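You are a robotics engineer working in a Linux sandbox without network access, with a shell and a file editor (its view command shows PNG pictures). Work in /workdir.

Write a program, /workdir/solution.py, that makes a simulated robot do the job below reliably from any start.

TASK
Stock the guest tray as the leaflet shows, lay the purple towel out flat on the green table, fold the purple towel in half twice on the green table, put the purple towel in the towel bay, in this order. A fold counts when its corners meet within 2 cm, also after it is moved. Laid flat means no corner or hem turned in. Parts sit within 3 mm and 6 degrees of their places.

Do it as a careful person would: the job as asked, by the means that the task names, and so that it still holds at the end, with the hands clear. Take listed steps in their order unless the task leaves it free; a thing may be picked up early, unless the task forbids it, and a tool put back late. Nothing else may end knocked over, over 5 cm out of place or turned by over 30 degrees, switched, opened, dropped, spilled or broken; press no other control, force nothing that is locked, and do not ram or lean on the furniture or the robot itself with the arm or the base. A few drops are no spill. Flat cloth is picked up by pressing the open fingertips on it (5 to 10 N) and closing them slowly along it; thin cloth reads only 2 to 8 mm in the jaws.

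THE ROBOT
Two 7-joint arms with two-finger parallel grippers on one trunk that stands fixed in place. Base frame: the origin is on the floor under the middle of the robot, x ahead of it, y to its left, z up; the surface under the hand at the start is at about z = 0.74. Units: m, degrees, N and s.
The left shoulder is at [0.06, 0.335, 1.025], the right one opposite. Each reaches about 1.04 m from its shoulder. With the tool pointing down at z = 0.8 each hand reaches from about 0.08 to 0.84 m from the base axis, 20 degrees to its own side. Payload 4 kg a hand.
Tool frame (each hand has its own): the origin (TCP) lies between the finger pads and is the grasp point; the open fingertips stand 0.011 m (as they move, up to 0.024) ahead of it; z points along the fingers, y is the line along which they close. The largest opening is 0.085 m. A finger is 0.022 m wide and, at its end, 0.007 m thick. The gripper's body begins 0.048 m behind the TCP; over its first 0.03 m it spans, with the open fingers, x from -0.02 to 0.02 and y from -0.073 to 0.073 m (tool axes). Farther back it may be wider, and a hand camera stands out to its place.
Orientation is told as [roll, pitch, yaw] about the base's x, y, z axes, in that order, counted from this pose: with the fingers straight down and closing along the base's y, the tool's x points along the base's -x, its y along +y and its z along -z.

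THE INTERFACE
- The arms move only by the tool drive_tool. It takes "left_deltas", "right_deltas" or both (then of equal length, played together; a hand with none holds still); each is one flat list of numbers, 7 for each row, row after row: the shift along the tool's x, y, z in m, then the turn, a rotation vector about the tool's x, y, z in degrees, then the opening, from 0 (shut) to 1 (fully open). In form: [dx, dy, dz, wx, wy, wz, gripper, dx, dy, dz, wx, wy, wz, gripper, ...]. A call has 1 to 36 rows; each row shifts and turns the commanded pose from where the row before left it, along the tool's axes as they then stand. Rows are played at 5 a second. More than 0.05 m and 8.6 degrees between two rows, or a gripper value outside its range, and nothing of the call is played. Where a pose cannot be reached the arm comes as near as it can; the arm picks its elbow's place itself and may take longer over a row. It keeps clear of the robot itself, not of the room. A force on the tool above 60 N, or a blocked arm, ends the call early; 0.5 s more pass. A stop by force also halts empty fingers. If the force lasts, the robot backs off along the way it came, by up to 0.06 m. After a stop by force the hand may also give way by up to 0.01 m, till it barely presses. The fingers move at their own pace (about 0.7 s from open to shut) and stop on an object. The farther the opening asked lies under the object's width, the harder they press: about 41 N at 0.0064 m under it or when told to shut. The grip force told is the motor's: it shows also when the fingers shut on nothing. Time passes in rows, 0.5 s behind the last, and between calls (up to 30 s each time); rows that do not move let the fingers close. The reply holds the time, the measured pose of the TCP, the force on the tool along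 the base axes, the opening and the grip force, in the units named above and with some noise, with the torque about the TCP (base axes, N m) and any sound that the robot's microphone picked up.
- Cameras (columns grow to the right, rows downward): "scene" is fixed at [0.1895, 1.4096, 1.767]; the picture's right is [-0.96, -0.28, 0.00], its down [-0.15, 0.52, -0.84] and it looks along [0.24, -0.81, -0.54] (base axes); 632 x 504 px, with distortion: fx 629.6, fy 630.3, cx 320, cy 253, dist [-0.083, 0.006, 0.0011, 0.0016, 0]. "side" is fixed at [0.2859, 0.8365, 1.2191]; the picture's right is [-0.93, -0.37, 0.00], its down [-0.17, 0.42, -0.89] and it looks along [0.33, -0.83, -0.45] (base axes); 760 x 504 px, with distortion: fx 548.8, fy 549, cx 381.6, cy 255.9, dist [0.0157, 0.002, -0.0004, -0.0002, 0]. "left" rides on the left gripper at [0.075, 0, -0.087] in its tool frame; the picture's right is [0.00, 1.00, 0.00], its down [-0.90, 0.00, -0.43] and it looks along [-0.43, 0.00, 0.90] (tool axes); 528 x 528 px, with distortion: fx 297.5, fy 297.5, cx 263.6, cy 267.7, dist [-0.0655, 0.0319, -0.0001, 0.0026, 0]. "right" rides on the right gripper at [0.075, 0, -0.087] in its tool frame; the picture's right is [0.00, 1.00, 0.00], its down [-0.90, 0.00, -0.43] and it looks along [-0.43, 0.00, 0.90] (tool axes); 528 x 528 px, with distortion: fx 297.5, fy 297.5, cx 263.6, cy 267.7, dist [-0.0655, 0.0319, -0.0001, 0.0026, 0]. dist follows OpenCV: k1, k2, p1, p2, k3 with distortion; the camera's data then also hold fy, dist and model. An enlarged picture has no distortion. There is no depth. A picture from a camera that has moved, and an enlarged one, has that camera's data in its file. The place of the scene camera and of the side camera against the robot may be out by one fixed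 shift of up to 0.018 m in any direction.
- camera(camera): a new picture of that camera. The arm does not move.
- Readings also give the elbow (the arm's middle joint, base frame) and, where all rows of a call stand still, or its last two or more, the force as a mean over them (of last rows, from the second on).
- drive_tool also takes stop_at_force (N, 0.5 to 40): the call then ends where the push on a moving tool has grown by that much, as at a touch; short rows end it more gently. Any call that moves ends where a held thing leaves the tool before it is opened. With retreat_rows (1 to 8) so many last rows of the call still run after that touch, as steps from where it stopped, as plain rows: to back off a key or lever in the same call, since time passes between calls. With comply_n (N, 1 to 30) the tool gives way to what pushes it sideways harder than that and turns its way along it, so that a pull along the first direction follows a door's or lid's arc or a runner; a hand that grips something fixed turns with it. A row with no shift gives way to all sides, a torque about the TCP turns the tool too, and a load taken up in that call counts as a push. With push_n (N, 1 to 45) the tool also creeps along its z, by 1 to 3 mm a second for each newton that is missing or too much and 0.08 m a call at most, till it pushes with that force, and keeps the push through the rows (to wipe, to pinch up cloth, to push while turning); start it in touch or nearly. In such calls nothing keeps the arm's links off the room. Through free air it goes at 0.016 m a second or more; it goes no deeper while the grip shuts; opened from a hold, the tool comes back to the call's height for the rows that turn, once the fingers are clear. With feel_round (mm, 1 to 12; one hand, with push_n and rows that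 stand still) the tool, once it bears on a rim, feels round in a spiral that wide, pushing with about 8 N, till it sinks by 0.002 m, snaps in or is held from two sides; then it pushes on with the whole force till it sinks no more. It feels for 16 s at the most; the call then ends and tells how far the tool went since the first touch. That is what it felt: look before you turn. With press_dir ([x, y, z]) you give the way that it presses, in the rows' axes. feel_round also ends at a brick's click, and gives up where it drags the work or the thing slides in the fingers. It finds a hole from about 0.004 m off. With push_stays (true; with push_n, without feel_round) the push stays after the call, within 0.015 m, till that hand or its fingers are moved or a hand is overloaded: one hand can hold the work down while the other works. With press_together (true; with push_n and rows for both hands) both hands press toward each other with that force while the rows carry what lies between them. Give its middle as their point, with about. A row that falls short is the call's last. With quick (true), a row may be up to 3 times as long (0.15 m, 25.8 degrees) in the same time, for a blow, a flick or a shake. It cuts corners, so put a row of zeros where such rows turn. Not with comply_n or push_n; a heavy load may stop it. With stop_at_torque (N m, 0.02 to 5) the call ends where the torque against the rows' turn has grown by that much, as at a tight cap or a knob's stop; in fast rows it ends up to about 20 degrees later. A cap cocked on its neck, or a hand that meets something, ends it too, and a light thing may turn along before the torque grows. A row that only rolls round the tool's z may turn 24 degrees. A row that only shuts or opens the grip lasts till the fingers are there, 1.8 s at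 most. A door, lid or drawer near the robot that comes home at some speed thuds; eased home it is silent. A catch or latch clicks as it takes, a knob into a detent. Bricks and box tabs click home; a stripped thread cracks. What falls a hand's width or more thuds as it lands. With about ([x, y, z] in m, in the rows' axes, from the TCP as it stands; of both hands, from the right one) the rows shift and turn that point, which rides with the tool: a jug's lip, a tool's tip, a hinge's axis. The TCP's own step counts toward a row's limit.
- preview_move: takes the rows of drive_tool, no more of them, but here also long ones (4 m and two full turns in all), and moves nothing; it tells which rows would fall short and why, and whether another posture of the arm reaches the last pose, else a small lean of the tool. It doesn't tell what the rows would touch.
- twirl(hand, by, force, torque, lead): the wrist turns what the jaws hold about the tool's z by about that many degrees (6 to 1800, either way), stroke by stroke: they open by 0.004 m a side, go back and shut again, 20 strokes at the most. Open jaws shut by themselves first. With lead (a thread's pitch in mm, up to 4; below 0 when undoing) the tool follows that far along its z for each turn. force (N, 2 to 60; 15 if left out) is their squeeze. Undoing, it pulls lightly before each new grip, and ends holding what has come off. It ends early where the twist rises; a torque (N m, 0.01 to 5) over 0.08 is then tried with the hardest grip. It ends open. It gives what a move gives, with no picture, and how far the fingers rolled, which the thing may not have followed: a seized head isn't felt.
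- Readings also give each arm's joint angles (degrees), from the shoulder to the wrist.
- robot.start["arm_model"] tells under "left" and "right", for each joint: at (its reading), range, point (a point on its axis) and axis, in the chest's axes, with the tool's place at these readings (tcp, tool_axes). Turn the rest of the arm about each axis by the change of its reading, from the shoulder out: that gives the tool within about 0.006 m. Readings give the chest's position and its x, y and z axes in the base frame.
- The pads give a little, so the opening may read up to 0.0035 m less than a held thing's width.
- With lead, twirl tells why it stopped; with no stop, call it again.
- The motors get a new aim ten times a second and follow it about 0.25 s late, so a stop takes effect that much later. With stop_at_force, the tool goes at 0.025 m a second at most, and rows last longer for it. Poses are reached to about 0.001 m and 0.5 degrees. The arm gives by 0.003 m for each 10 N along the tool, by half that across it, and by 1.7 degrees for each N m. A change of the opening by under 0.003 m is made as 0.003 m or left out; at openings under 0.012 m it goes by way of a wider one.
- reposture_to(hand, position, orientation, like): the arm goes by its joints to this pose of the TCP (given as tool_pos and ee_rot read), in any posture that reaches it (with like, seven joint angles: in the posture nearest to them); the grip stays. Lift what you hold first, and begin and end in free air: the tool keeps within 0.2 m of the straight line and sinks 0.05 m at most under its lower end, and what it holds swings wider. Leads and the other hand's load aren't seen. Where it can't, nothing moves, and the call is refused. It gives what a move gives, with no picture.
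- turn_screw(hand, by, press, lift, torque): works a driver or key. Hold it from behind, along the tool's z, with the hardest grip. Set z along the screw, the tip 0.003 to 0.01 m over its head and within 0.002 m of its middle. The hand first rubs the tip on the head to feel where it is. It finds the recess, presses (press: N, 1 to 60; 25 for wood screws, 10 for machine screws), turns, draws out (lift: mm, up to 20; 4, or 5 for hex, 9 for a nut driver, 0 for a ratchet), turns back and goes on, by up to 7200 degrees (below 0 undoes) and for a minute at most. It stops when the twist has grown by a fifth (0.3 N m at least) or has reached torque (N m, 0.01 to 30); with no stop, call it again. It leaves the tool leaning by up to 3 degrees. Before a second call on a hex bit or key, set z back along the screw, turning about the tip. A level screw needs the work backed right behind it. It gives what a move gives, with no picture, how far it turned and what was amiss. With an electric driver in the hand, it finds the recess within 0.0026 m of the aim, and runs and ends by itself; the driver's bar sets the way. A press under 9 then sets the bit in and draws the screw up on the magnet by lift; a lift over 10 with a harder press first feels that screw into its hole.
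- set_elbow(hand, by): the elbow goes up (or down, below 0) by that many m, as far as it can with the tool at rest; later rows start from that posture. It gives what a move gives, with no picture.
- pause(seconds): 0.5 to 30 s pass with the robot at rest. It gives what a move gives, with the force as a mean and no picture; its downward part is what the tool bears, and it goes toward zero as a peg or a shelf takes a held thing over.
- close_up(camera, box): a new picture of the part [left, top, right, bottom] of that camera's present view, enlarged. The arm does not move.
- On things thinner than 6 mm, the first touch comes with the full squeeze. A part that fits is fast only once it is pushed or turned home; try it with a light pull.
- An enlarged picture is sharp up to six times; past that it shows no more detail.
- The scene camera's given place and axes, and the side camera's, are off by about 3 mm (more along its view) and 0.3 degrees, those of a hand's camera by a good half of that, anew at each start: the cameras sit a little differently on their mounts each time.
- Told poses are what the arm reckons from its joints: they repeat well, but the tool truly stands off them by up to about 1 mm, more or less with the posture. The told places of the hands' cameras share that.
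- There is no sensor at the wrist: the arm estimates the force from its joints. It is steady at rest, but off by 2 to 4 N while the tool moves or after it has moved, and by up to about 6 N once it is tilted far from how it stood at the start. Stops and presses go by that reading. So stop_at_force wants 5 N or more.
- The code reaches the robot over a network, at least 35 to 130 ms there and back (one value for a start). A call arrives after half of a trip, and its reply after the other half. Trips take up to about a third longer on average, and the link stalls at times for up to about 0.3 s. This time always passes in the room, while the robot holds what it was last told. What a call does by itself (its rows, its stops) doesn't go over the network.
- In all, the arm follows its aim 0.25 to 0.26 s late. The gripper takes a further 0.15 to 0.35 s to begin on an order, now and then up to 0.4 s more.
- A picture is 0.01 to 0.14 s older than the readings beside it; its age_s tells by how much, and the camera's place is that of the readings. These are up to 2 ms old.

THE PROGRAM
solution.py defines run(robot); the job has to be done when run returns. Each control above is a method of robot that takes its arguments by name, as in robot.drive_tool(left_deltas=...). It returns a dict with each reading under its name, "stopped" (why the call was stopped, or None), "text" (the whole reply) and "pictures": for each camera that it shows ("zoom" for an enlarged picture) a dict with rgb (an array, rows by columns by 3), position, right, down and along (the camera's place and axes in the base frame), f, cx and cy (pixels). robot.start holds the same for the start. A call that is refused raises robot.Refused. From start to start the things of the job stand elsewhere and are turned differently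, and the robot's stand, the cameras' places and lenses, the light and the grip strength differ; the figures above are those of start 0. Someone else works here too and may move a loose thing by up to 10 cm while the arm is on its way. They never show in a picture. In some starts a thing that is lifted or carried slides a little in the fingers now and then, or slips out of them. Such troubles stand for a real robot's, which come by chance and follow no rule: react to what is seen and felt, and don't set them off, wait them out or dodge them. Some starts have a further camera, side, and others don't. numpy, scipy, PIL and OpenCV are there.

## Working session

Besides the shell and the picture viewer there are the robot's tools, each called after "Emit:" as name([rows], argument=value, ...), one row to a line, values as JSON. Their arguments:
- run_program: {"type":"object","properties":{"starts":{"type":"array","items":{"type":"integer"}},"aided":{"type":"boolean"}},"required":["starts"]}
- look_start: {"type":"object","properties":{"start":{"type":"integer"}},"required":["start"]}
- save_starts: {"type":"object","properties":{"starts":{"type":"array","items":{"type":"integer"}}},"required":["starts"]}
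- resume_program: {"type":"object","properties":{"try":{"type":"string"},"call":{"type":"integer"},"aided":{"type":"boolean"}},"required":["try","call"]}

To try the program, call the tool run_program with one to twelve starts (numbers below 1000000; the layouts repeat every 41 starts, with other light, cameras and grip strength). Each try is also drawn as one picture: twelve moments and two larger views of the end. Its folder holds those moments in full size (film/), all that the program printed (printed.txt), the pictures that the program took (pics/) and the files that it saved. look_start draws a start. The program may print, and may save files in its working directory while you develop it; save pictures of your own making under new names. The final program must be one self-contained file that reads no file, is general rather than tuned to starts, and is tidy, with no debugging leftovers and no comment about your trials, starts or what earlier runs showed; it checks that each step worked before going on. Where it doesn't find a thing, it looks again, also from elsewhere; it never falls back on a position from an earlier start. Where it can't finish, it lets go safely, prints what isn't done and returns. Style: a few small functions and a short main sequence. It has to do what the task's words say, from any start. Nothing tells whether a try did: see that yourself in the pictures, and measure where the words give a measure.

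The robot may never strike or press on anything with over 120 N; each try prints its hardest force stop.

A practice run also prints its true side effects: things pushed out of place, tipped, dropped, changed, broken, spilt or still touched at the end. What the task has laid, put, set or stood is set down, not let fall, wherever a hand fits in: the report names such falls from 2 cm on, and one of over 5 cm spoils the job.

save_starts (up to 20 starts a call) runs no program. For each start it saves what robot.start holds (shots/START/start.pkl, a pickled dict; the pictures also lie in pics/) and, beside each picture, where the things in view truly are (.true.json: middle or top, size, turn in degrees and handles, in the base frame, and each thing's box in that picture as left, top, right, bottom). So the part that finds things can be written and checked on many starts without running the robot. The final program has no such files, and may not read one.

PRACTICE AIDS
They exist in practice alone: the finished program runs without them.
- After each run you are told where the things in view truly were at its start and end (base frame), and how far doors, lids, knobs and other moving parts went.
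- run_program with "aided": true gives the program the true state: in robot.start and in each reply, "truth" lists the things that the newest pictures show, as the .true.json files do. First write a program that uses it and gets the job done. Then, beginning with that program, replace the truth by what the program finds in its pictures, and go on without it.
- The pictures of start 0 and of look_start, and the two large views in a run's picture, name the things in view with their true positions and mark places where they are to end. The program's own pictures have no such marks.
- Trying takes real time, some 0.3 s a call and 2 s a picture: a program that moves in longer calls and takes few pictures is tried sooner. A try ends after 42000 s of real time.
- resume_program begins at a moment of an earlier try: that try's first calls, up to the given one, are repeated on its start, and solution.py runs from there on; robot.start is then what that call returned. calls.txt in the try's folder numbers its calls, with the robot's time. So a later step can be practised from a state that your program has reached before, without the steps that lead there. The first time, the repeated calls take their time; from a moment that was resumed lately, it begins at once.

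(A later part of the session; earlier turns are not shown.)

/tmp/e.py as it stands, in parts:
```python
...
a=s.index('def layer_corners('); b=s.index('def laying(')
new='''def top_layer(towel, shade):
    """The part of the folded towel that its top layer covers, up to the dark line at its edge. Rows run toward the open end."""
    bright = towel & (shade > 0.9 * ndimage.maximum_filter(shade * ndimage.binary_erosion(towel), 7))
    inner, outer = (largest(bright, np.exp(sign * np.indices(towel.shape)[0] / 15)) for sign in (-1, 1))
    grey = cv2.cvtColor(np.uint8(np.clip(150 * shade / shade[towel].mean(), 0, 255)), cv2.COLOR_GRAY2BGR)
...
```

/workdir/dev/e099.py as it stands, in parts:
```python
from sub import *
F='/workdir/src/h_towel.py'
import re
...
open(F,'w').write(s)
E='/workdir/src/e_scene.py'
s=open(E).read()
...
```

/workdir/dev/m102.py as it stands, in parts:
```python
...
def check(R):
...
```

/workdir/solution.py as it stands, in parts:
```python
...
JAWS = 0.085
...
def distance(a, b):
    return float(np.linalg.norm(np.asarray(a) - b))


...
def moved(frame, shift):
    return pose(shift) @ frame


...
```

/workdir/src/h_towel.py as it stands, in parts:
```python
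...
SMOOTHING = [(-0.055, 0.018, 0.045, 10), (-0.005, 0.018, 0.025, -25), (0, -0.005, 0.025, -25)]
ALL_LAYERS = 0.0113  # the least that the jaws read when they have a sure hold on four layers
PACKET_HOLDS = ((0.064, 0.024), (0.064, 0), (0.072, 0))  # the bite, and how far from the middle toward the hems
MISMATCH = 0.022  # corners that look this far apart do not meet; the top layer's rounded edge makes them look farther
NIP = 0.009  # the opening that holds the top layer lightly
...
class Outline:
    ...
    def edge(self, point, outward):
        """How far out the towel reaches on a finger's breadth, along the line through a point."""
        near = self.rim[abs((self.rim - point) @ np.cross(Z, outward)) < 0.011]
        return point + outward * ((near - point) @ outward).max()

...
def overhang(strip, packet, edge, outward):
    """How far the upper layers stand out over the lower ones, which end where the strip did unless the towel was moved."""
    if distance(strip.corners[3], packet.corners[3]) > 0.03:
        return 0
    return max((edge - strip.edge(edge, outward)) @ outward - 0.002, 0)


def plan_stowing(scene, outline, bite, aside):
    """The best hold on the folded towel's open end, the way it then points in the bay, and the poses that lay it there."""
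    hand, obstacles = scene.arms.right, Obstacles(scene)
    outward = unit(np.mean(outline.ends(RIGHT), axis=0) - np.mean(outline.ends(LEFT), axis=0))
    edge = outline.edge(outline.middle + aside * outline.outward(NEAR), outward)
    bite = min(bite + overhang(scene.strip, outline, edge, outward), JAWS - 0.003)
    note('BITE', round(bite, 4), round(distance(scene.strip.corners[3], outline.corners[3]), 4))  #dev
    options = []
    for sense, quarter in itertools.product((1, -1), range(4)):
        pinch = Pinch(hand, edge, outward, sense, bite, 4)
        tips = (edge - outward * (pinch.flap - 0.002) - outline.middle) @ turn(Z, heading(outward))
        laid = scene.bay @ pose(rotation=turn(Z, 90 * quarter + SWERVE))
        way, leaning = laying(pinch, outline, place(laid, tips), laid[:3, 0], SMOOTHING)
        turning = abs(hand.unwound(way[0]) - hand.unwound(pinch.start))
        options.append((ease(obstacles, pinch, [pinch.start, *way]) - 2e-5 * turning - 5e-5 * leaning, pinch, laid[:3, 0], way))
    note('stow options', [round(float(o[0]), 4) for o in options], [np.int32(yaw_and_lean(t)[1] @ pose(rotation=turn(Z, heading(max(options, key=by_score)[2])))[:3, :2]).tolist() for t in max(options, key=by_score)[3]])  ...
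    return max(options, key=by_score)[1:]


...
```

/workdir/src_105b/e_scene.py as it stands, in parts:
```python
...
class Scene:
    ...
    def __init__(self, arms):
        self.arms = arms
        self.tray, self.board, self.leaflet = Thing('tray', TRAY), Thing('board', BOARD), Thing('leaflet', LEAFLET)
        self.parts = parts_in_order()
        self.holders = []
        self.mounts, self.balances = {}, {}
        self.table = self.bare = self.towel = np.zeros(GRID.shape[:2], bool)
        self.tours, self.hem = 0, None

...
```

View /workdir/view/a.png

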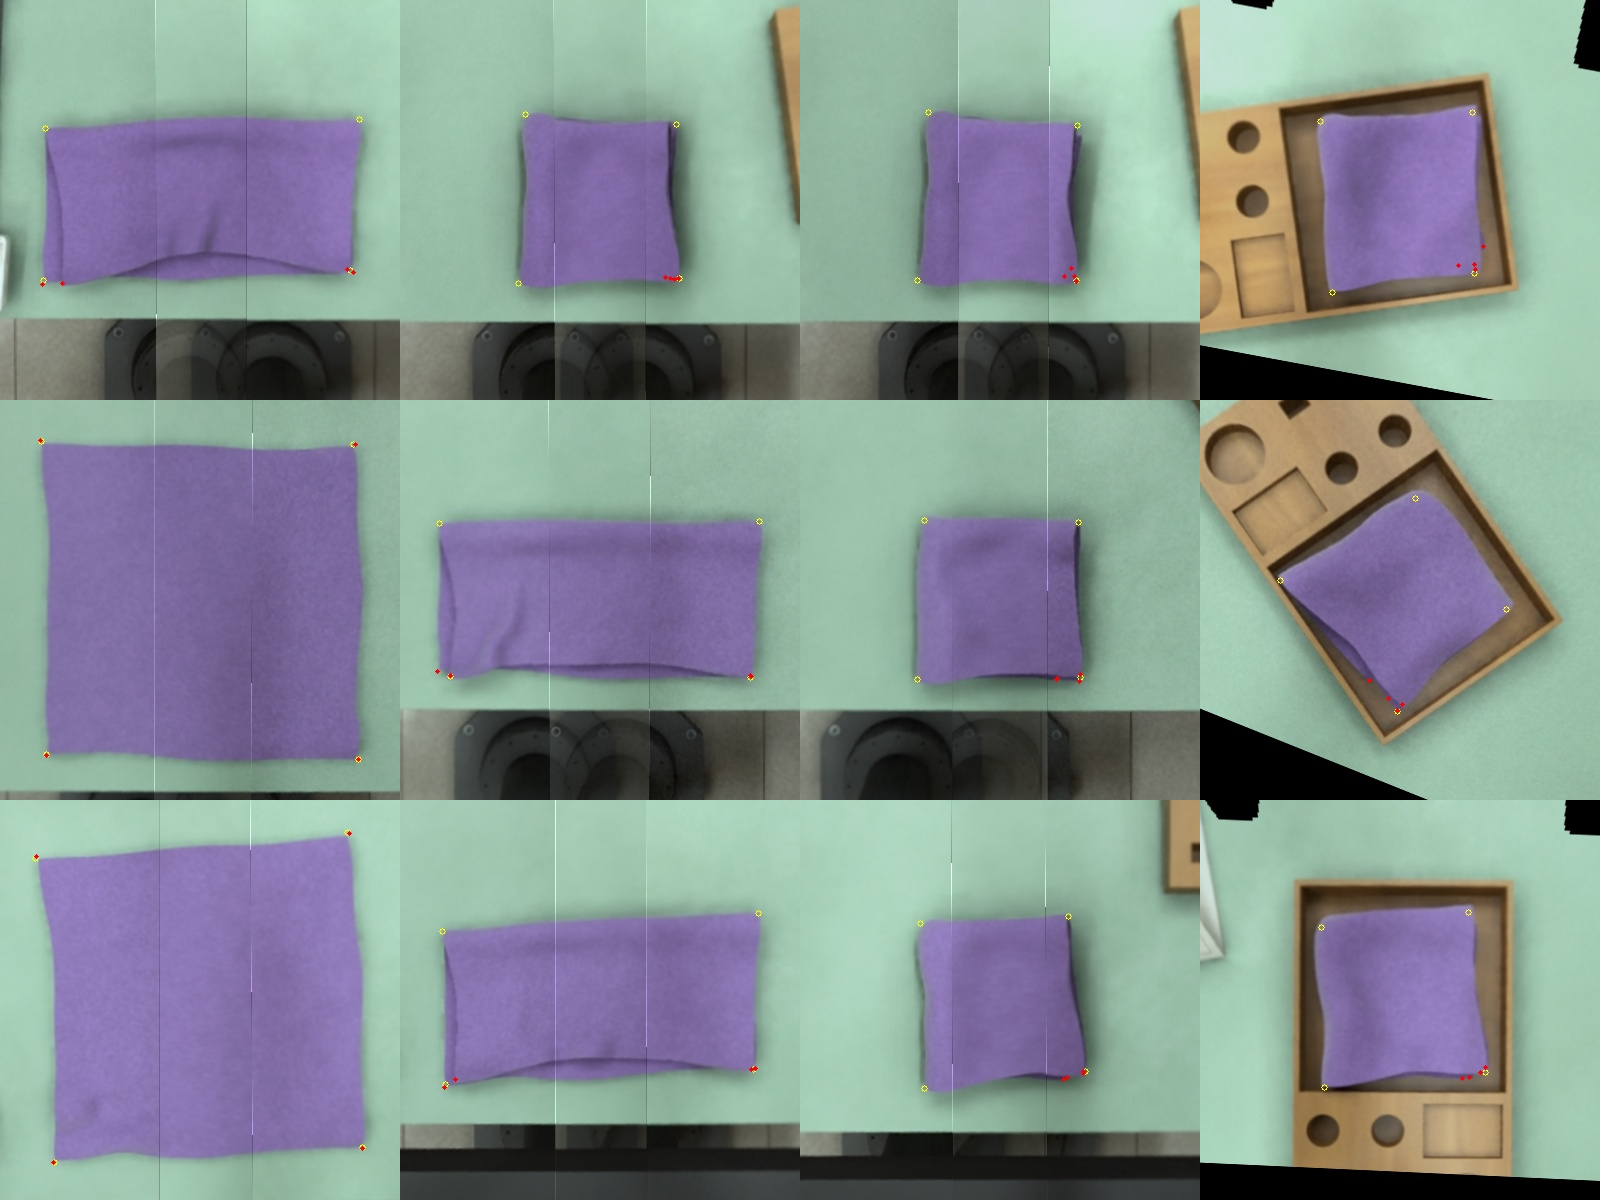

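```bash
cd /workdir && python3 - <<'E'
p='src/h_towel.py'; t=open(p).read()
t=t.replace('''    """How far the upper layers stand out over the lower ones, which end where the strip did unless the towel was moved."""
    if distance(strip.corners[3], packet.corners[3]) > 0.03:
        return 0
    return max((edge - strip.edge(edge, outward)) @ outward - 0.002, 0)
''','''    """How far the upper layers stand out over the lower ones, which end where the strip did unless the towel was moved."""
    if distance(strip.corners[-1], packet.corners[-1]) > 0.03:
        return 0
    return (edge - strip.edge(edge, outward)) @ outward
''')
t=t.replace("""    bite = min(bite + overhang(scene.strip, outline, edge, outward), JAWS - 0.003)
""","""    bite = min(bite + max(overhang(scene.strip, outline, edge, outward) - SPARE_BITE, 0), JAWS - 0.003)
""")
t=t.replace("ALL_LAYERS = 0.0113  #","ALL_LAYERS = 0.011  #")
t=t.replace("""MISMATCH = 0.022  #""","""SPARE_BITE = 0.004  # the overhang of the upper layers at which a bite still takes in enough of the lower ones
MISMATCH = 0.022  #""")
open(p,'w').write(t)
p='src/e_scene.py'; t=open(p).read()
t=t.replace("self.tours, self.hem = 0, None","self.tours, self.hem, self.strip = 0, None, None")
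open(p,'w').write(t)
E
./build.sh final && diff final_105.py solution.py; grep -cE 'note\(|VAR|DEV' solution.py; awk 'length>130' solution.py | wc -l; cp solution.py final_108.py; rm -rf src_105b; cp -r src src_108
```

```text
2108 solution.py
815c815
<         self.tours, self.hem = 0, None
---
>         self.tours, self.hem, self.strip = 0, None, None
1571c1571
< ALL_LAYERS = 0.0113  # the least that the jaws read when they have a sure hold on four layers
---
> ALL_LAYERS = 0.011  # the least that the jaws read when they have a sure hold on four layers
1572a1573
> SPARE_BITE = 0.004  # the overhang of the upper layers at which a bite still takes in enough of the lower ones
1883c1884
<     outline = look_at_towel(scene, 2)
---
>     outline = scene.strip = look_at_towel(scene, 2)
1969a1971,1977
> def overhang(strip, packet, edge, outward):
>     """How far the upper layers stand out over the lower ones, which end where the strip did unless the towel was moved."""
>     if distance(strip.corners[-1], packet.corners[-1]) > 0.03:
>         return 0
>     return (edge - strip.edge(edge, outward)) @ outward
> 
> 
1974a1983
>     bite = min(bite + max(overhang(scene.strip, outline, edge, outward) - SPARE_BITE, 0), JAWS - 0.003)
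0
0
```

Emit:
run_program(starts=[1381,1382,1383,1384,1385,1386,1387,1388,1389,1390,1391,1392])

```text
start 1381: the program ran to its end; ended at 679 s after 346 calls; force stops 0; side effects: none; picture: runs/108_start1381/film.png
truly, at the start (base frame, m): guest tray middle [0.506, -0.389, 0.753], turned -89.0 degrees; green rinsing cup middle [0.321, 0.386, 0.783], turned -145.0 degrees; green cup lid middle [0.428, 0.371, 0.761], turned -91.0 degrees; shampoo bottle middle [0.595, 0.252, 0.79], turned -91.0 degrees; body wash bottle middle [0.525, 0.254, 0.79], turned -91.0 degrees; white soap dish middle [0.354, 0.215, 0.756], turned 61.0 degrees; yellow soap bar middle [0.445, 0.271, 0.759], turned -91.0 degrees; toothbrush box middle [0.603, 0.387, 0.827], turned -91.0 degrees; toothbrush box middle [0.602, 0.327, 0.827], turned -91.0 degrees; purple towel middle [0.564, -0.058, 0.754], its own corners [[0.71, 0.042, 0.743], [0.475, 0.13, 0.744], [0.43, -0.159, 0.743], [0.617, -0.242, 0.758]], 63% lying open; green table top [0.67, -0.05, 0.74], turned -90.0 degrees; towel bay top [0.436, -0.39, 0.745], turned -89.0 degrees; grey parts board middle [0.481, 0.315, 0.753], turned -91.0 degrees
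truly, at the end (base frame, m): guest tray middle [0.506, -0.389, 0.753], turned -89.0 degrees; green rinsing cup middle [0.64, -0.326, 0.791], turned 159.0 degrees; green cup lid middle [0.64, -0.326, 0.836], turned -153.0 degrees; shampoo bottle middle [0.573, -0.402, 0.788], turned -91.0 degrees; body wash bottle middle [0.573, -0.465, 0.788], turned -90.0 degrees; white soap dish middle [0.572, -0.33, 0.769], turned 91.0 degrees; yellow soap bar middle [0.573, -0.331, 0.776], turned -90.0 degrees; toothbrush box middle [0.65, -0.459, 0.825], turned -89.0 degrees; toothbrush box middle [0.649, -0.4, 0.825], turned -89.0 degrees; purple towel middle [0.433, -0.395, 0.758], its own corners [[0.358, -0.473, 0.758], [0.356, -0.471, 0.766], [0.362, -0.467, 0.748], [0.361, -0.475, 0.753]], 27% lying open; green table top [0.67, -0.05, 0.74], turned -90.0 degrees; towel bay top [0.436, -0.39, 0.745], turned -89.0 degrees; grey parts board middle [0.481, 0.315, 0.753], turned -91.0 degrees
Trouble: stopped in row 6 (left hand): the held thing left the tool; the commanded pose is now the measured one

start 1382: the program ran to its end; ended at 957 s after 499 calls; force stops 0; side effects: none; picture: runs/108_start1382/film.png
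truly, at the start (base frame, m): guest tray middle [0.461, -0.354, 0.753], turned 20.0 degrees; green rinsing cup middle [0.482, 0.431, 0.784], turned -80.0 degrees; green cup lid middle [0.394, 0.416, 0.761], turned -80.0 degrees; shampoo bottle middle [0.58, 0.331, 0.79], turned -80.0 degrees; body wash bottle middle [0.511, 0.32, 0.79], turned -80.0 degrees; white soap dish middle [0.308, 0.445, 0.756], turned -72.0 degrees; yellow soap bar middle [0.43, 0.321, 0.759], turned -80.0 degrees; toothbrush box middle [0.563, 0.465, 0.827], turned -80.0 degrees; toothbrush box middle [0.573, 0.406, 0.827], turned -80.0 degrees; purple towel middle [0.486, 0.05, 0.754], its own corners [[0.629, 0.153, 0.743], [0.392, 0.235, 0.744], [0.355, -0.055, 0.743], [0.544, -0.133, 0.758]], 63% lying open; green table top [0.67, 0.05, 0.74], turned -90.0 degrees; towel bay top [0.485, -0.42, 0.745], turned 20.0 degrees; grey parts board middle [0.457, 0.371, 0.753], turned -80.0 degrees; leaflet middle [0.807, -0.01, 0.873], turned -106.0 degrees
truly, at the end (base frame, m): guest tray middle [0.462, -0.354, 0.753], turned 20.0 degrees; green rinsing cup middle [0.358, -0.249, 0.791], turned -105.0 degrees; green cup lid middle [0.357, -0.249, 0.836], turned -87.0 degrees; shampoo bottle middle [0.452, -0.287, 0.788], turned 21.0 degrees; body wash bottle middle [0.511, -0.265, 0.788], turned 20.0 degrees; white soap dish middle [0.385, -0.313, 0.769], turned 21.0 degrees; yellow soap bar middle [0.386, -0.315, 0.776], turned -160.0 degrees; toothbrush box middle [0.48, -0.196, 0.825], turned -160.0 degrees; toothbrush box middle [0.424, -0.217, 0.825], turned -160.0 degrees; purple towel middle [0.488, -0.43, 0.759], its own corners [[0.44, -0.531, 0.759], [0.445, -0.523, 0.765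], [0.442, -0.523, 0.748], [0.44, -0.531, 0.753]], 26% lying open; green table top [0.67, 0.05, 0.74], turned -90.0 degrees; towel bay top [0.486, -0.42, 0.745], turned 20.0 degrees; grey parts board middle [0.457, 0.371, 0.753], turned -80.0 degrees
truly, parts that move: brown carton left bottom flap turns from 90 (shut) to 0 (open) degrees: 0 at the start, 0 to 0 on the way, 0 at the end; brown carton front bottom flap turns from 90 (shut) to 0 (open) degrees: 0 at the start, 0 to 0 on the way, 0 at the end; brown carton back bottom flap turns from 90 (shut) to 0 (open) degrees: 0 at the start, 0 to 0 on the way, 0 at the end
Trouble: the cup does not sit in its place
Trouble: stopped in row 6 (left hand): the held thing left the tool; the commanded pose is now the measured one
Trouble: the cup does not sit in its place
Trouble: the cup lies the other way round
Trouble: stopped in row 7 (right hand): the held thing left the tool; the commanded pose is now the measured one

start 1383: the program ran to its end; ended at 751 s after 378 calls; force stops 0; side effects: none; picture: runs/108_start1383/film.png
truly, at the start (base frame, m): guest tray middle [0.641, -0.502, 0.753], turned -55.0 degrees; green rinsing cup middle [0.6, 0.342, 0.784], turned -94.0 degrees; green cup lid middle [0.51, 0.348, 0.761], turned -94.0 degrees; shampoo bottle middle [0.427, 0.355, 0.79], turned -4.0 degrees; body wash bottle middle [0.449, 0.44, 0.755], turned -3.0 degrees; white soap dish middle [0.417, 0.264, 0.756], turned 71.0 degrees; yellow soap bar middle [0.523, 0.247, 0.759], turned -94.0 degrees; toothbrush box middle [0.686, 0.356, 0.827], turned -94.0 degrees; toothbrush box middle [0.682, 0.296, 0.827], turned -94.0 degrees; purple towel middle [0.569, -0.049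, 0.754], its own corners [[0.7, 0.069, 0.743], [0.455, 0.125, 0.744], [0.45, -0.167, 0.743], [0.646, -0.225, 0.758]], 62% lying open; green table top [0.77, -0.05, 0.74], turned -90.0 degrees; towel bay top [0.584, -0.542, 0.745], turned -55.0 degrees; grey parts board middle [0.561, 0.289, 0.753], turned -94.0 degrees
truly, at the end (base frame, m): guest tray middle [0.641, -0.502, 0.753], turned -55.0 degrees; green rinsing cup middle [0.717, -0.374, 0.791], turned -111.0 degrees; green cup lid middle [0.716, -0.374, 0.836], turned -99.0 degrees; shampoo bottle middle [0.703, -0.477, 0.788], turned -55.0 degrees; body wash bottle middle [0.739, -0.527, 0.788], turned -56.0 degrees; white soap dish middle [0.664, -0.417, 0.769], turned -55.0 degrees; yellow soap bar middle [0.662, -0.417, 0.776], turned -55.0 degrees; toothbrush box middle [0.799, -0.48, 0.825], turned 125.0 degrees; toothbrush box middle [0.765, -0.432, 0.825], turned 124.0 degrees; purple towel middle [0.582, -0.536, 0.758], its own corners [[0.549, -0.639, 0.759], [0.544, -0.632, 0.769], [0.548, -0.632, 0.748], [0.557, -0.642, 0.753]], 28% lying open; green table top [0.77, -0.05, 0.74], turned -90.0 degrees; towel bay top [0.584, -0.542, 0.745], turned -55.0 degrees; grey parts board middle [0.561, 0.289, 0.753], turned -94.0 degrees
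truly, parts that move: brown carton left wall turns from 90 (shut) to 0 (open) degrees: 2 at the start, 2 to 2 on the way, 2 at the end; brown carton left bottom flap turns from 90 (shut) to 0 (open) degrees: 0 at the start, 0 to 0 on the way, 0 at the end; brown carton front bottom flap turns from 90 (shut) to 0 (open) degrees: 0 at the start, 0 to 0 on the way, 0 at the end; brown carton back bottom flap turns from 90 (shut) to 0 (open) degrees: 0 at the start, 0 to 0 on the way, 0 at the end; brown carton right bottom flap turns from 90 (shut) to 0 (open) degrees: -0 at the start, -0 to -0 on the way, -0 at the end; brown carton back wall turns from 90 (shut) to 0 (open) degrees: 178 at the start, 178 to 178 on the way, 178 at the end
Trouble: stopped in row 12 (left hand): the held thing left the tool; the commanded pose is now the measured one
Trouble: stopped in row 10 (right hand): the held thing left the tool; the commanded pose is now the measured one

start 1384: the program ran to its end; ended at 751 s after 384 calls; force stops 0; side effects: none; picture: runs/108_start1384/film.png
truly, at the start (base frame, m): guest tray middle [0.591, -0.366, 0.753], turned 8.0 degrees; green rinsing cup middle [0.596, 0.436, 0.784], turned -93.0 degrees; green cup lid middle [0.506, 0.44, 0.761], turned -93.0 degrees; shampoo bottle middle [0.67, 0.317, 0.79], turned -93.0 degrees; body wash bottle middle [0.6, 0.321, 0.79], turned -93.0 degrees; white soap dish middle [0.413, 0.294, 0.756], turned 176.0 degrees; yellow soap bar middle [0.44, 0.5, 0.757], turned 104.0 degrees; toothbrush box middle [0.682, 0.452, 0.827], turned -93.0 degrees; toothbrush box middle [0.679, 0.392, 0.827], turned -93.0 degrees; purple towel middle [0.62, 0.086, 0.754], its own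 corners [[0.751, 0.206, 0.743], [0.505, 0.26, 0.744], [0.502, -0.032, 0.743], [0.698, -0.089, 0.758]], 62% lying open; green table top [0.77, 0.05, 0.74], turned -90.0 degrees; towel bay top [0.601, -0.435, 0.745], turned 8.0 degrees; grey parts board middle [0.558, 0.383, 0.753], turned -93.0 degrees
truly, at the end (base frame, m): guest tray middle [0.591, -0.366, 0.753], turned 8.0 degrees; green rinsing cup middle [0.511, -0.241, 0.791], turned -102.0 degrees; green cup lid middle [0.511, -0.241, 0.836], turned -98.0 degrees; shampoo bottle middle [0.597, -0.298, 0.788], turned 8.0 degrees; body wash bottle middle [0.657, -0.289, 0.788], turned 7.0 degrees; white soap dish middle [0.524, -0.308, 0.769], turned -172.0 degrees; yellow soap bar middle [0.525, -0.308, 0.776], turned -173.0 degrees; toothbrush box middle [0.643, -0.215, 0.825], turned -172.0 degrees; toothbrush box middle [0.583, -0.224, 0.825], turned -172.0 degrees; purple towel middle [0.599, -0.441, 0.762], its own corners [[0.536, -0.524, 0.755], [0.534, -0.524, 0.763], [0.531, -0.522, 0.748], [0.531, -0.516, 0.753]], 25% lying open; green table top [0.77, 0.05, 0.74], turned -90.0 degrees; towel bay top [0.601, -0.435, 0.745], turned 8.0 degrees; grey parts board middle [0.558, 0.383, 0.753], turned -93.0 degrees
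truly, parts that move: brown carton left bottom flap turns from 90 (shut) to 0 (open) degrees: 0 at the start, 0 to 0 on the way, 0 at the end; brown carton front bottom flap turns from 90 (shut) to 0 (open) degrees: 0 at the start, 0 to 0 on the way, 0 at the end; brown carton right bottom flap turns from 90 (shut) to 0 (open) degrees: -0 at the start, -0 to -0 on the way, -0 at the end; brown carton back bottom flap turns from 90 (shut) to 0 (open) degrees: 0 at the start, 0 to 0 on the way, 0 at the end
Trouble: the shampoo does not sit in its place
Trouble: the shampoo does not sit in its place

start 1385: the program ran to its end; ended at 728 s after 363 calls; force stops 0; side effects: none; picture: runs/108_start1385/film.png
truly, at the start (base frame, m): guest tray middle [0.493, -0.419, 0.753], turned 20.0 degrees; green rinsing cup middle [0.503, 0.411, 0.784], turned -99.0 degrees; green cup lid middle [0.337, 0.44, 0.761], turned 85.0 degrees; shampoo bottle middle [0.565, 0.286, 0.79], turned -99.0 degrees; body wash bottle middle [0.495, 0.296, 0.79], turned -99.0 degrees; white soap dish middle [0.306, 0.298, 0.756], turned -124.0 degrees; yellow soap bar middle [0.418, 0.323, 0.759], turned -99.0 degrees; toothbrush box middle [0.59, 0.419, 0.827], turned -99.0 degrees; toothbrush box middle [0.581, 0.359, 0.827], turned -99.0 degrees; purple towel middle [0.488, -0.018, 0.754], its own corners [[0.629, 0.089, 0.743], [0.389, 0.165, 0.744], [0.359, -0.125, 0.743], [0.55, -0.199, 0.758]], 62% lying open; green table top [0.67, 0.0, 0.74], turned -90.0 degrees; towel bay top [0.516, -0.485, 0.745], turned 20.0 degrees; grey parts board middle [0.46, 0.362, 0.753], turned -99.0 degrees; leaflet middle [0.825, -0.069, 0.873], turned -84.0 degrees
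truly, at the end (base frame, m): guest tray middle [0.493, -0.419, 0.753], turned 20.0 degrees; green rinsing cup middle [0.389, -0.313, 0.791], turned -111.0 degrees; green cup lid middle [0.389, -0.313, 0.836], turned 29.0 degrees; shampoo bottle middle [0.484, -0.351, 0.788], turned 19.0 degrees; body wash bottle middle [0.542, -0.33, 0.788], turned 18.0 degrees; white soap dish middle [0.415, -0.376, 0.769], turned -160.0 degrees; yellow soap bar middle [0.417, -0.377, 0.776], turned -160.0 degrees; toothbrush box middle [0.512, -0.261, 0.825], turned -160.0 degrees; toothbrush box middle [0.456, -0.282, 0.825], turned -160.0 degrees; purple towel middle [0.519, -0.489, 0.76], its own corners [[0.462, -0.578, 0.758], [0.46, -0.576, 0.763], [0.459, -0.572, 0.748], [0.463, -0.578, 0.752]], 26% lying open; green table top [0.67, 0.0, 0.74], turned -90.0 degrees; towel bay top [0.516, -0.485, 0.745], turned 20.0 degrees; grey parts board middle [0.46, 0.362, 0.753], turned -99.0 degrees
Trouble: the tray is no longer where it was

start 1386: the program ran to its end; ended at 701 s after 338 calls; force stops 0; side effects: none; picture: runs/108_start1386/film.png
truly, at the start (base frame, m): guest tray middle [0.625, -0.577, 0.753], turned -22.0 degrees; green rinsing cup middle [0.595, 0.245, 0.784], turned -87.0 degrees; green cup lid middle [0.431, 0.294, 0.759], turned -59.0 degrees; shampoo bottle middle [0.681, 0.134, 0.79], turned -87.0 degrees; body wash bottle middle [0.611, 0.131, 0.79], turned -87.0 degrees; white soap dish middle [0.405, 0.175, 0.755], turned -173.0 degrees; yellow soap bar middle [0.53, 0.142, 0.759], turned -87.0 degrees; toothbrush box middle [0.679, 0.269, 0.827], turned -87.0 degrees; toothbrush box middle [0.682, 0.209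, 0.827], turned -87.0 degrees; purple towel middle [0.59, -0.144, 0.754], its own corners [[0.7, -0.006, 0.743], [0.449, 0.009, 0.744], [0.492, -0.28, 0.743], [0.695, -0.305, 0.758]], 62% lying open; green table top [0.77, -0.15, 0.74], turned -90.0 degrees; towel bay top [0.6, -0.642, 0.745], turned -22.0 degrees
truly, at the end (base frame, m): guest tray middle [0.625, -0.577, 0.753], turned -22.0 degrees; green rinsing cup middle [0.618, -0.429, 0.791], turned -90.0 degrees; green cup lid middle [0.618, -0.43, 0.836], turned -61.0 degrees; shampoo bottle middle [0.663, -0.522, 0.788], turned -22.0 degrees; body wash bottle middle [0.721, -0.544, 0.788], turned -21.0 degrees; white soap dish middle [0.597, -0.495, 0.769], turned 158.0 degrees; yellow soap bar middle [0.596, -0.496, 0.776], turned 158.0 degrees; toothbrush box middle [0.689, -0.449, 0.825], turned -22.0 degrees; toothbrush box middle [0.745, -0.472, 0.825], turned 158.0 degrees; purple towel middle [0.603, -0.645, 0.759], its own corners [[0.641, -0.748, 0.758], [0.647, -0.74, 0.767], [0.639, -0.744, 0.748], [0.652, -0.74, 0.753]], 27% lying open; green table top [0.77, -0.15, 0.74], turned -90.0 degrees; towel bay top [0.6, -0.642, 0.745], turned -22.0 degrees; grey parts board middle [0.563, 0.189, 0.753], turned -87.0 degrees
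truly, parts that move: brown carton left bottom flap turns from 90 (shut) to 0 (open) degrees: 0 at the start, 0 to 0 on the way, 0 at the end; brown carton front bottom flap turns from 90 (shut) to 0 (open) degrees: 0 at the start, 0 to 0 on the way, 0 at the end; brown carton back bottom flap turns from 90 (shut) to 0 (open) degrees: 0 at the start, 0 to 0 on the way, 0 at the end; brown carton right bottom flap turns from 90 (shut) to 0 (open) degrees: -0 at the start, -0 to -0 on the way, -0 at the end
Trouble: the fingers missed the lid

start 1387: the program ran to its end; ended at 746 s after 362 calls; force stops 0; side effects: none; picture: runs/108_start1387/film.png
truly, at the start (base frame, m): guest tray middle [0.713, -0.472, 0.753], turned -21.0 degrees; green rinsing cup middle [0.619, 0.408, 0.784], turned -95.0 degrees; green cup lid middle [0.529, 0.415, 0.761], turned -95.0 degrees; shampoo bottle middle [0.401, 0.25, 0.783], turned 98.0 degrees; body wash bottle middle [0.62, 0.292, 0.79], turned -95.0 degrees; white soap dish middle [0.414, 0.333, 0.754], turned -19.0 degrees; yellow soap bar middle [0.447, 0.429, 0.759], turned 78.0 degrees; toothbrush box middle [0.705, 0.421, 0.827], turned -95.0 degrees; toothbrush box middle [0.701, 0.361, 0.827], turned -95.0 degrees; purple towel middle [0.55, 0.012, 0.754], its own corners [[0.671, 0.14, 0.743], [0.423, 0.176, 0.744], [0.441, -0.116, 0.743], [0.641, -0.157, 0.758]], 62% lying open; green table top [0.77, 0.0, 0.74], turned -90.0 degrees; towel bay top [0.688, -0.538, 0.745], turned -21.0 degrees; grey parts board middle [0.58, 0.356, 0.753], turned -95.0 degrees
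truly, at the end (base frame, m): guest tray middle [0.713, -0.472, 0.753], turned -21.0 degrees; green rinsing cup middle [0.703, -0.324, 0.791], turned -107.0 degrees; green cup lid middle [0.703, -0.324, 0.836], turned -94.0 degrees; shampoo bottle middle [0.749, -0.415, 0.788], turned -21.0 degrees; body wash bottle middle [0.806, -0.438, 0.788], turned -20.0 degrees; white soap dish middle [0.682, -0.389, 0.769], turned -21.0 degrees; yellow soap bar middle [0.682, -0.39, 0.776], turned 158.0 degrees; toothbrush box middle [0.774, -0.344, 0.825], turned -21.0 degrees; toothbrush box middle [0.83, -0.365, 0.825], turned 159.0 degrees; purple towel middle [0.684, -0.543, 0.758], its own corners [[0.578, -0.571, 0.757], [0.581, -0.569, 0.764], [0.582, -0.563, 0.748], [0.582, -0.563, 0.754]], 26% lying open; green table top [0.77, 0.0, 0.74], turned -90.0 degrees; towel bay top [0.688, -0.538, 0.745], turned -21.0 degrees; grey parts board middle [0.58, 0.356, 0.753], turned -95.0 degrees
truly, parts that move: brown carton left bottom flap turns from 90 (shut) to 0 (open) degrees: 0 at the start, 0 to 0 on the way, 0 at the end; brown carton front bottom flap turns from 90 (shut) to 0 (open) degrees: 0 at the start, 0 to 0 on the way, 0 at the end; brown carton back bottom flap turns from 90 (shut) to 0 (open) degrees: 0 at the start, 0 to 0 on the way, 0 at the end
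Trouble: stopped in row 7 (left hand): the held thing left the tool; the commanded pose is now the measured one
Trouble: stopped in row 17 (right hand): the held thing left the tool; the commanded pose is now the measured one

start 1388: the program ran to its end; ended at 609 s after 326 calls; force stops 0; side effects: none; picture: runs/108_start1388/film.png
truly, at the start (base frame, m): guest tray middle [0.745, -0.462, 0.753], turned 106.0 degrees; green rinsing cup middle [0.412, 0.356, 0.784], turned -70.0 degrees; green cup lid middle [0.499, 0.355, 0.761], turned -87.0 degrees; shampoo bottle middle [0.675, 0.248, 0.79], turned -87.0 degrees; body wash bottle middle [0.605, 0.245, 0.79], turned -87.0 degrees; white soap dish middle [0.434, 0.249, 0.756], turned 37.0 degrees; yellow soap bar middle [0.524, 0.256, 0.759], turned -87.0 degrees; toothbrush box middle [0.673, 0.383, 0.827], turned -87.0 degrees; toothbrush box middle [0.676, 0.323, 0.827], turned -87.0 degrees; purple towel middle [0.568, -0.036, 0.754], its own corners [[0.662, 0.114, 0.743], [0.411, 0.1, 0.744], [0.486, -0.182, 0.743], [0.69, -0.184, 0.758]], 63% lying open; green table top [0.77, -0.05, 0.74], turned -90.0 degrees; towel bay top [0.812, -0.442, 0.745], turned 106.0 degrees; grey parts board middle [0.557, 0.303, 0.753], turned -87.0 degrees
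truly, at the end (base frame, m): guest tray middle [0.744, -0.461, 0.753], turned 107.0 degrees; green rinsing cup middle [0.633, -0.559, 0.791], turned -68.0 degrees; green cup lid middle [0.633, -0.559, 0.836], turned -89.0 degrees; shampoo bottle middle [0.677, -0.466, 0.788], turned 106.0 degrees; body wash bottle middle [0.66, -0.407, 0.788], turned 106.0 degrees; white soap dish middle [0.698, -0.536, 0.769], turned -73.0 degrees; yellow soap bar middle [0.698, -0.536, 0.776], turned -73.0 degrees; toothbrush box middle [0.605, -0.491, 0.825], turned -73.0 degrees; toothbrush box middle [0.588, -0.433, 0.825], turned -73.0 degrees; purple towel middle [0.809, -0.445, 0.758], its own corners [[0.746, -0.536, 0.758], [0.745, -0.533, 0.764], [0.743, -0.528, 0.748], [0.752, -0.532, 0.753]], 27% lying open; green table top [0.77, -0.05, 0.74], turned -90.0 degrees; towel bay top [0.811, -0.441, 0.745], turned 107.0 degrees; grey parts board middle [0.557, 0.303, 0.753], turned -87.0 degrees

start 1389: the program ran to its end; ended at 674 s after 337 calls; force stops 0; side effects: none; picture: runs/108_start1389/film.png
truly, at the start (base frame, m): guest tray middle [0.67, -0.578, 0.753], turned -52.0 degrees; green rinsing cup middle [0.617, 0.264, 0.784], turned -93.0 degrees; green cup lid middle [0.418, 0.284, 0.758], turned 28.0 degrees; shampoo bottle middle [0.691, 0.144, 0.79], turned -93.0 degrees; body wash bottle middle [0.621, 0.148, 0.79], turned -93.0 degrees; white soap dish middle [0.462, 0.172, 0.756], turned -93.0 degrees; yellow soap bar middle [0.542, 0.167, 0.759], turned -93.0 degrees; toothbrush box middle [0.703, 0.279, 0.827], turned -93.0 degrees; toothbrush box middle [0.7, 0.219, 0.827], turned -93.0 degrees; purple towel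 middle [0.633, -0.105, 0.754], its own corners [[0.745, 0.032, 0.743], [0.494, 0.049, 0.744], [0.533, -0.24, 0.743], [0.736, -0.267, 0.758]], 63% lying open; green table top [0.77, -0.1, 0.74], turned -90.0 degrees; towel bay top [0.615, -0.621, 0.745], turned -52.0 degrees; grey parts board middle [0.579, 0.21, 0.753], turned -93.0 degrees; leaflet middle [0.895, -0.054, 0.873], turned -95.0 degrees; dried plum tin middle [0.463, -0.29, 0.561], turned -90.0 degrees
truly, at the end (base frame, m): guest tray middle [0.67, -0.578, 0.753], turned -52.0 degrees; green rinsing cup middle [0.737, -0.447, 0.791], turned -106.0 degrees; green cup lid middle [0.737, -0.447, 0.836], turned 40.0 degrees; shampoo bottle middle [0.729, -0.549, 0.788], turned -52.0 degrees; body wash bottle middle [0.767, -0.597, 0.788], turned -53.0 degrees; white soap dish middle [0.686, -0.492, 0.769], turned -52.0 degrees; yellow soap bar middle [0.685, -0.492, 0.776], turned -51.0 degrees; toothbrush box middle [0.789, -0.499, 0.825], turned -52.0 degrees; toothbrush box middle [0.826, -0.547, 0.825], turned 128.0 degrees; purple towel middle [0.613, -0.625, 0.759], its own corners [[0.593, -0.731, 0.758], [0.596, -0.732, 0.764], [0.594, -0.727, 0.748], [0.598, -0.73, 0.753]], 27% lying open; green table top [0.77, -0.1, 0.74], turned -90.0 degrees; towel bay top [0.615, -0.621, 0.745], turned -52.0 degrees; grey parts board middle [0.579, 0.21, 0.753], turned -93.0 degrees
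truly, parts that move: brown carton left bottom flap turns from 90 (shut) to 0 (open) degrees: 0 at the start, 0 to 0 on the way, 0 at the end; brown carton front bottom flap turns from 90 (shut) to 0 (open) degrees: 0 at the start, 0 to 0 on the way, 0 at the end; brown carton right bottom flap turns from 90 (shut) to 0 (open) degrees: -0 at the start, -0 to -0 on the way, -0 at the end; brown carton back bottom flap turns from 90 (shut) to 0 (open) degrees: 0 at the start, 0 to 0 on the way, 0 at the end
Trouble: the cup is no longer where it was

start 1390: the program ran to its end; ended at 655 s after 325 calls; force stops 0; side effects: none; picture: runs/108_start1390/film.png
truly, at the start (base frame, m): guest tray middle [0.591, -0.457, 0.753], turned -8.0 degrees; green rinsing cup middle [0.574, 0.402, 0.784], turned -99.0 degrees; green cup lid middle [0.402, 0.416, 0.761], turned -91.0 degrees; shampoo bottle middle [0.636, 0.276, 0.79], turned -99.0 degrees; body wash bottle middle [0.567, 0.287, 0.79], turned -99.0 degrees; white soap dish middle [0.376, 0.277, 0.756], turned -89.0 degrees; yellow soap bar middle [0.49, 0.314, 0.759], turned -99.0 degrees; toothbrush box middle [0.661, 0.409, 0.827], turned -99.0 degrees; toothbrush box middle [0.652, 0.35, 0.827], turned -99.0 degrees; purple towel middle [0.53, -0.007, 0.754], its own corners [[0.679, 0.087, 0.743], [0.447, 0.183, 0.744], [0.393, -0.104, 0.743], [0.576, -0.194, 0.758]], 63% lying open; green table top [0.72, 0.0, 0.74], turned -90.0 degrees; towel bay top [0.581, -0.526, 0.745], turned -8.0 degrees; grey parts board middle [0.531, 0.353, 0.753], turned -99.0 degrees; leaflet middle [0.861, -0.103, 0.873], turned -83.0 degrees
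truly, at the end (base frame, m): guest tray middle [0.591, -0.457, 0.753], turned -8.0 degrees; green rinsing cup middle [0.55, -0.315, 0.791], turned -112.0 degrees; green cup lid middle [0.551, -0.315, 0.836], turned -97.0 degrees; shampoo bottle middle [0.615, -0.394, 0.788], turned -8.0 degrees; body wash bottle middle [0.677, -0.403, 0.788], turned -8.0 degrees; white soap dish middle [0.543, -0.384, 0.769], turned 172.0 degrees; yellow soap bar middle [0.544, -0.384, 0.776], turned -9.0 degrees; toothbrush box middle [0.624, -0.318, 0.825], turned 171.0 degrees; toothbrush box middle [0.684, -0.327, 0.825], turned 172.0 degrees; purple towel middle [0.576, -0.525, 0.76], its own corners [[0.489, -0.593, 0.755], [0.492, -0.59, 0.768], [0.491, -0.59, 0.748], [0.489, -0.583, 0.753]], 26% lying open; green table top [0.72, 0.0, 0.74], turned -90.0 degrees; towel bay top [0.581, -0.526, 0.745], turned -8.0 degrees; grey parts board middle [0.531, 0.353, 0.753], turned -99.0 degrees
truly, parts that move: brown carton left bottom flap turns from 90 (shut) to 0 (open) degrees: 0 at the start, 0 to 0 on the way, 0 at the end; brown carton front bottom flap turns from 90 (shut) to 0 (open) degrees: 0 at the start, 0 to 0 on the way, 0 at the end; brown carton right bottom flap turns from 90 (shut) to 0 (open) degrees: -0 at the start, -0 to -0 on the way, -0 at the end; brown carton back bottom flap turns from 90 (shut) to 0 (open) degrees: 0 at the start, 0 to 0 on the way, 0 at the end

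start 1391: the program ran to its end; ended at 656 s after 332 calls; force stops 0; side effects: none; picture: runs/108_start1391/film.png
truly, at the start (base frame, m): guest tray middle [0.478, -0.4, 0.753], turned -85.0 degrees; green rinsing cup middle [0.506, 0.326, 0.784], turned -90.0 degrees; green cup lid middle [0.416, 0.326, 0.761], turned -90.0 degrees; shampoo bottle middle [0.586, 0.211, 0.79], turned -90.0 degrees; body wash bottle middle [0.322, 0.388, 0.783], turned 103.0 degrees; white soap dish middle [0.327, 0.226, 0.756], turned 54.0 degrees; yellow soap bar middle [0.436, 0.226, 0.759], turned -90.0 degrees; toothbrush box middle [0.591, 0.346, 0.827], turned -90.0 degrees; toothbrush box middle [0.591, 0.286, 0.827], turned -90.0 degrees; purple towel middle [0.471, -0.061, 0.754], its own corners [[0.574, 0.082, 0.743], [0.323, 0.085, 0.744], [0.379, -0.202, 0.743], [0.583, -0.217, 0.758]], 62% lying open; green table top [0.67, -0.05, 0.74], turned -90.0 degrees; towel bay top [0.408, -0.406, 0.745], turned -85.0 degrees; grey parts board middle [0.471, 0.271, 0.753], turned -90.0 degrees
truly, at the end (base frame, m): guest tray middle [0.478, -0.4, 0.753], turned -85.0 degrees; green rinsing cup middle [0.606, -0.327, 0.791], turned -140.0 degrees; green cup lid middle [0.606, -0.327, 0.836], turned -145.0 degrees; shampoo bottle middle [0.544, -0.408, 0.788], turned -83.0 degrees; body wash bottle middle [0.549, -0.47, 0.788], turned -85.0 degrees; white soap dish middle [0.538, -0.337, 0.769], turned -85.0 degrees; yellow soap bar middle [0.54, -0.336, 0.776], turned -85.0 degrees; toothbrush box middle [0.626, -0.459, 0.825], turned -85.0 degrees; toothbrush box middle [0.621, -0.4, 0.825], turned -85.0 degrees; purple towel middle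 [0.406, -0.409, 0.759], its own corners [[0.343, -0.499, 0.758], [0.353, -0.496, 0.771], [0.337, -0.494, 0.748], [0.352, -0.503, 0.754]], 27% lying open; green table top [0.67, -0.05, 0.74], turned -90.0 degrees; towel bay top [0.408, -0.406, 0.745], turned -85.0 degrees; grey parts board middle [0.471, 0.271, 0.753], turned -90.0 degrees
truly, parts that move: brown carton left wall turns from 90 (shut) to 0 (open) degrees: 2 at the start, 2 to 2 on the way, 2 at the end; brown carton left bottom flap turns from 90 (shut) to 0 (open) degrees: 0 at the start, 0 to 0 on the way, 0 at the end; brown carton back wall turns from 90 (shut) to 0 (open) degrees: 178 at the start, 178 to 178 on the way, 178 at the end; brown carton front bottom flap turns from 90 (shut) to 0 (open) degrees: 0 at the start, 0 to 0 on the way, 0 at the end; brown carton back bottom flap turns from 90 (shut) to 0 (open) degrees: 0 at the start, 0 to 0 on the way, 0 at the end

start 1392: the program ran to its end; ended at 620 s after 332 calls; force stops 0; side effects: none; picture: runs/108_start1392/film.png
truly, at the start (base frame, m): guest tray middle [0.629, -0.362, 0.753], turned 89.0 degrees; green rinsing cup middle [0.456, 0.401, 0.784], turned -92.0 degrees; green cup lid middle [0.298, 0.457, 0.76], turned 54.0 degrees; shampoo bottle middle [0.532, 0.284, 0.79], turned -92.0 degrees; body wash bottle middle [0.462, 0.286, 0.79], turned -92.0 degrees; white soap dish middle [0.272, 0.253, 0.756], turned 164.0 degrees; yellow soap bar middle [0.383, 0.303, 0.759], turned -92.0 degrees; toothbrush box middle [0.541, 0.418, 0.827], turned -92.0 degrees; toothbrush box middle [0.539, 0.358, 0.827], turned -92.0 degrees; purple towel middle [0.508, 0.014, 0.754], its own corners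 [[0.625, 0.146, 0.743], [0.376, 0.174, 0.744], [0.403, -0.117, 0.743], [0.604, -0.152, 0.758]], 62% lying open; green table top [0.62, 0.0, 0.74], turned -90.0 degrees; towel bay top [0.699, -0.363, 0.745], turned 89.0 degrees; grey parts board middle [0.419, 0.347, 0.753], turned -92.0 degrees
truly, at the end (base frame, m): guest tray middle [0.629, -0.362, 0.753], turned 89.0 degrees; green rinsing cup middle [0.494, -0.422, 0.791], turned -101.0 degrees; green cup lid middle [0.495, -0.422, 0.836], turned 53.0 degrees; shampoo bottle middle [0.563, -0.347, 0.788], turned 90.0 degrees; body wash bottle middle [0.564, -0.285, 0.788], turned 90.0 degrees; white soap dish middle [0.562, -0.419, 0.769], turned 89.0 degrees; yellow soap bar middle [0.563, -0.419, 0.776], turned -91.0 degrees; toothbrush box middle [0.488, -0.289, 0.825], turned -91.0 degrees; toothbrush box middle [0.487, -0.348, 0.825], turned -90.0 degrees; purple towel middle [0.697, -0.36, 0.758], its own corners [[0.612, -0.431, 0.757], [0.614, -0.429, 0.764], [0.61, -0.416, 0.748], [0.61, -0.423, 0.753]], 26% lying open; green table top [0.62, 0.0, 0.74], turned -90.0 degrees; towel bay top [0.699, -0.363, 0.745], turned 89.0 degrees; grey parts board middle [0.419, 0.347, 0.753], turned -92.0 degrees
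Trouble: stopped in row 4 (left hand): the held thing left the tool; the commanded pose is now the measured one
```

```bash
cd /workdir/dev && cat > m108.py <<'E'
from m102 import check
R={1381:((506,-389,-89),(640,-326),(640,-326),(573,-402,-91),(573,-465,-90),(572,-330,91),(573,-331,-90),(650,-459,-89),(649,-400,-89),(436,-390),(433,-395),[(358,-473,758),(356,-471,766),(362,-467,748),(361,-475,753)]),
1382:((462,-354,20),(358,-249),(357,-249),(452,-287,21),(511,-265,20),(385,-313,21),(386,-315,-160),(480,-196,-160),(424,-217,-160),(486,-420),(488,-430),[(440,-531,759),(445,-523,765),(442,-523,748),(440,-531,753)]),
1383:((641,-502,-55),(717,-374),(716,-374),(703,-477,-55),(739,-527,-56),(664,-417,-55),(662,-417,-55),(799,-480,125),(765,-432,124),(584,-542),(582,-536),[(549,-639,759),(544,-632,769),(548,-632,748),(557,-642,753)]),
1384:((591,-366,8),(511,-241),(511,-241),(597,-298,8),(657,-289,7),(524,-308,-172),(525,-308,-173),(643,-215,-172),(583,-224,-172),(601,-435),(599,-441),[(536,-524,755),(534,-524,763),(531,-522,748),(531,-516,753)]),
1385:((493,-419,20),(389,-313),(389,-313),(484,-351,19),(542,-330,18),(415,-376,-160),(417,-377,-160),(512,-261,-160),(456,-282,-160),(516,-485),(519,-489),[(462,-578,758),(460,-576,763),(459,-572,748),(463,-578,752)]),
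1386:((625,-577,-22),(618,-429),(618,-430),(663,-522,-22),(721,-544,-21),(597,-495,158),(596,-496,158),(689,-449,-22),(745,-472,158),(600,-642),(603,-645),[(641,-748,758),(647,-740,767),(639,-744,748),(652,-740,753)]),
1387:((713,-472,-21),(703,-324),(703,-324),(749,-415,-21),(806,-438,-20),(682,-389,-21),(682,-390,158),(774,-344,-21),(830,-365,159),(688,-538),(684,-543),[(578,-571,757),(581,-569,764),(582,-563,748),(582,-563,754)]),
1388:((744,-461,107),(633,-559),(633,-559),(677,-466,106),(660,-407,106),(698,-536,-73),(698,-536,-73),(605,-491,-73),(588,-433,-73),(811,-441),(809,-445),[(746,-536,758),(745,-533,764),(743,-528,748),(752,-532,753)]),
1389:((670,-578,-52),(737,-447),(737,-447),(729,-549,-52),(767,-597,-53),(686,-492,-52),(685,-492,-51),(789,-499,-52),(826,-547,128),(615,-621),(613,-625),[(593,-731,758),(596,-732,764),(594,-727,748),(598,-730,753)]),
1390:((591,-457,-8),(550,-315),(551,-315),(615,-394,-8),(677,-403,-8),(543,-384,172),(544,-384,-9),(624,-318,171),(684,-327,172),(581,-526),(576,-525),[(489,-593,755),(492,-590,768),(491,-590,748),(489,-583,753)]),
1391:((478,-400,-85),(606,-327),(606,-327),(544,-408,-83),(549,-470,-85),(538,-337,-85),(540,-336,-85),(626,-459,-85),(621,-400,-85),(408,-406),(406,-409),[(343,-499,758),(353,-496,771),(337,-494,748),(352,-503,754)]),
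1392:((629,-362,89),(494,-422),(495,-422),(563,-347,90),(564,-285,90),(562,-419,89),(563,-419,-91),(488,-289,-91),(487,-348,-90),(699,-363),(697,-360),[(612,-431,757),(614,-429,764),(610,-416,748),(610,-423,753)])}
check(R)
E
python3 m108.py; cd /workdir; grep -c 'left the tool' runs/108_start*/printed.txt | cut -d/ -f2- ; cmp solution.py final_108.py && cmp solution.py runs/108_start1381/solution.py && echo same
python3 - <<'E'
import glob,cv2,numpy as np
out=[]
for d in sorted(glob.glob('/workdir/runs/108_start*')):
    c=cv2.imread(sorted(glob.glob(d+'/pics/*_right.png'))[-2])[:440]; cv2.putText(c,d[-4:],(5,430),0,0.9,(255,255,255),2); out.append(c)
cv2.imwrite('/workdir/view/a.png',np.vstack([np.hstack(out[i:i+4]) for i in (0,4,8)]))
E
```

```text
1381 parts off [1.4 1.4 0.8 1.2 1.  2.3 0.9 1.7] max yaw 2 | corners plan 8, 3-D 19 | towel from bay 6 corner in bay 84.0
1382 parts off [0.8 0.9 0.6 1.  1.2 3.4 1.1 0.9] max yaw 1 | corners plan 9, 3-D 17 | towel from bay 10 corner in bay 89.0
1383 parts off [1.  0.2 1.4 0.7 2.2 0.4 0.6 1.8] max yaw 1 | corners plan 16, 3-D 23 | towel from bay 6 corner in bay 84.0
1384 parts off [0.2 0.2 1.5 1.1 0.8 0.9 0.6 0.3] max yaw 1 | corners plan 9, 3-D 15 | towel from bay 6 corner in bay 81.0
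1385 parts off [0.6 0.6 1.3 1.  1.2 1.1 0.1 0.6] max yaw 2 | corners plan 7, 3-D 16 | towel from bay 5 corner in bay 84.0
1386 parts off [0.4 1.4 1.  0.9 1.4 1.9 0.9 0.3] max yaw 1 | corners plan 14, 3-D 21 | towel from bay 4 corner in bay 85.0
1387 parts off [0.6 0.6 0.8 1.6 0.8 0.6 1.1 1.1] max yaw 1 | corners plan 9, 3-D 17 | towel from bay 6 corner in bay 91.0
1388 parts off [0.8 0.8 0.9 1.5 0.3 0.3 0.3 1.1] max yaw 1 | corners plan 10, 3-D 17 | towel from bay 4 corner in bay 90.0
1389 parts off [1.6 1.6 1.7 1.8 0.5 1.3 1.1 0.4] max yaw 1 | corners plan 5, 3-D 17 | towel from bay 4 corner in bay 85.0
1390 parts off [1.6 2.6 1.  1.7 0.5 1.3 1.4 2. ] max yaw 1 | corners plan 10, 3-D 20 | towel from bay 5 corner in bay 83.0
1391 parts off [1.2 1.2 1.  1.4 0.9 1.4 0.4 0.6] max yaw 2 | corners plan 17, 3-D 28 | towel from bay 4 corner in bay 92.0
1392 parts off [1.1 2.1 0.3 0.4 0.2 1.  1.5 0.5] max yaw 1 | corners plan 15, 3-D 21 | towel from bay 4 corner in bay 88.0
108_start1381/printed.txt:1
108_start1382/printed.txt:2
108_start1383/printed.txt:2
108_start1384/printed.txt:0
108_start1385/printed.txt:0
108_start1386/printed.txt:0
108_start1387/printed.txt:2
108_start1388/printed.txt:0
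108_start1389/printed.txt:0
108_start1390/printed.txt:0
108_start1391/printed.txt:0
108_start1392/printed.txt:1
same
```

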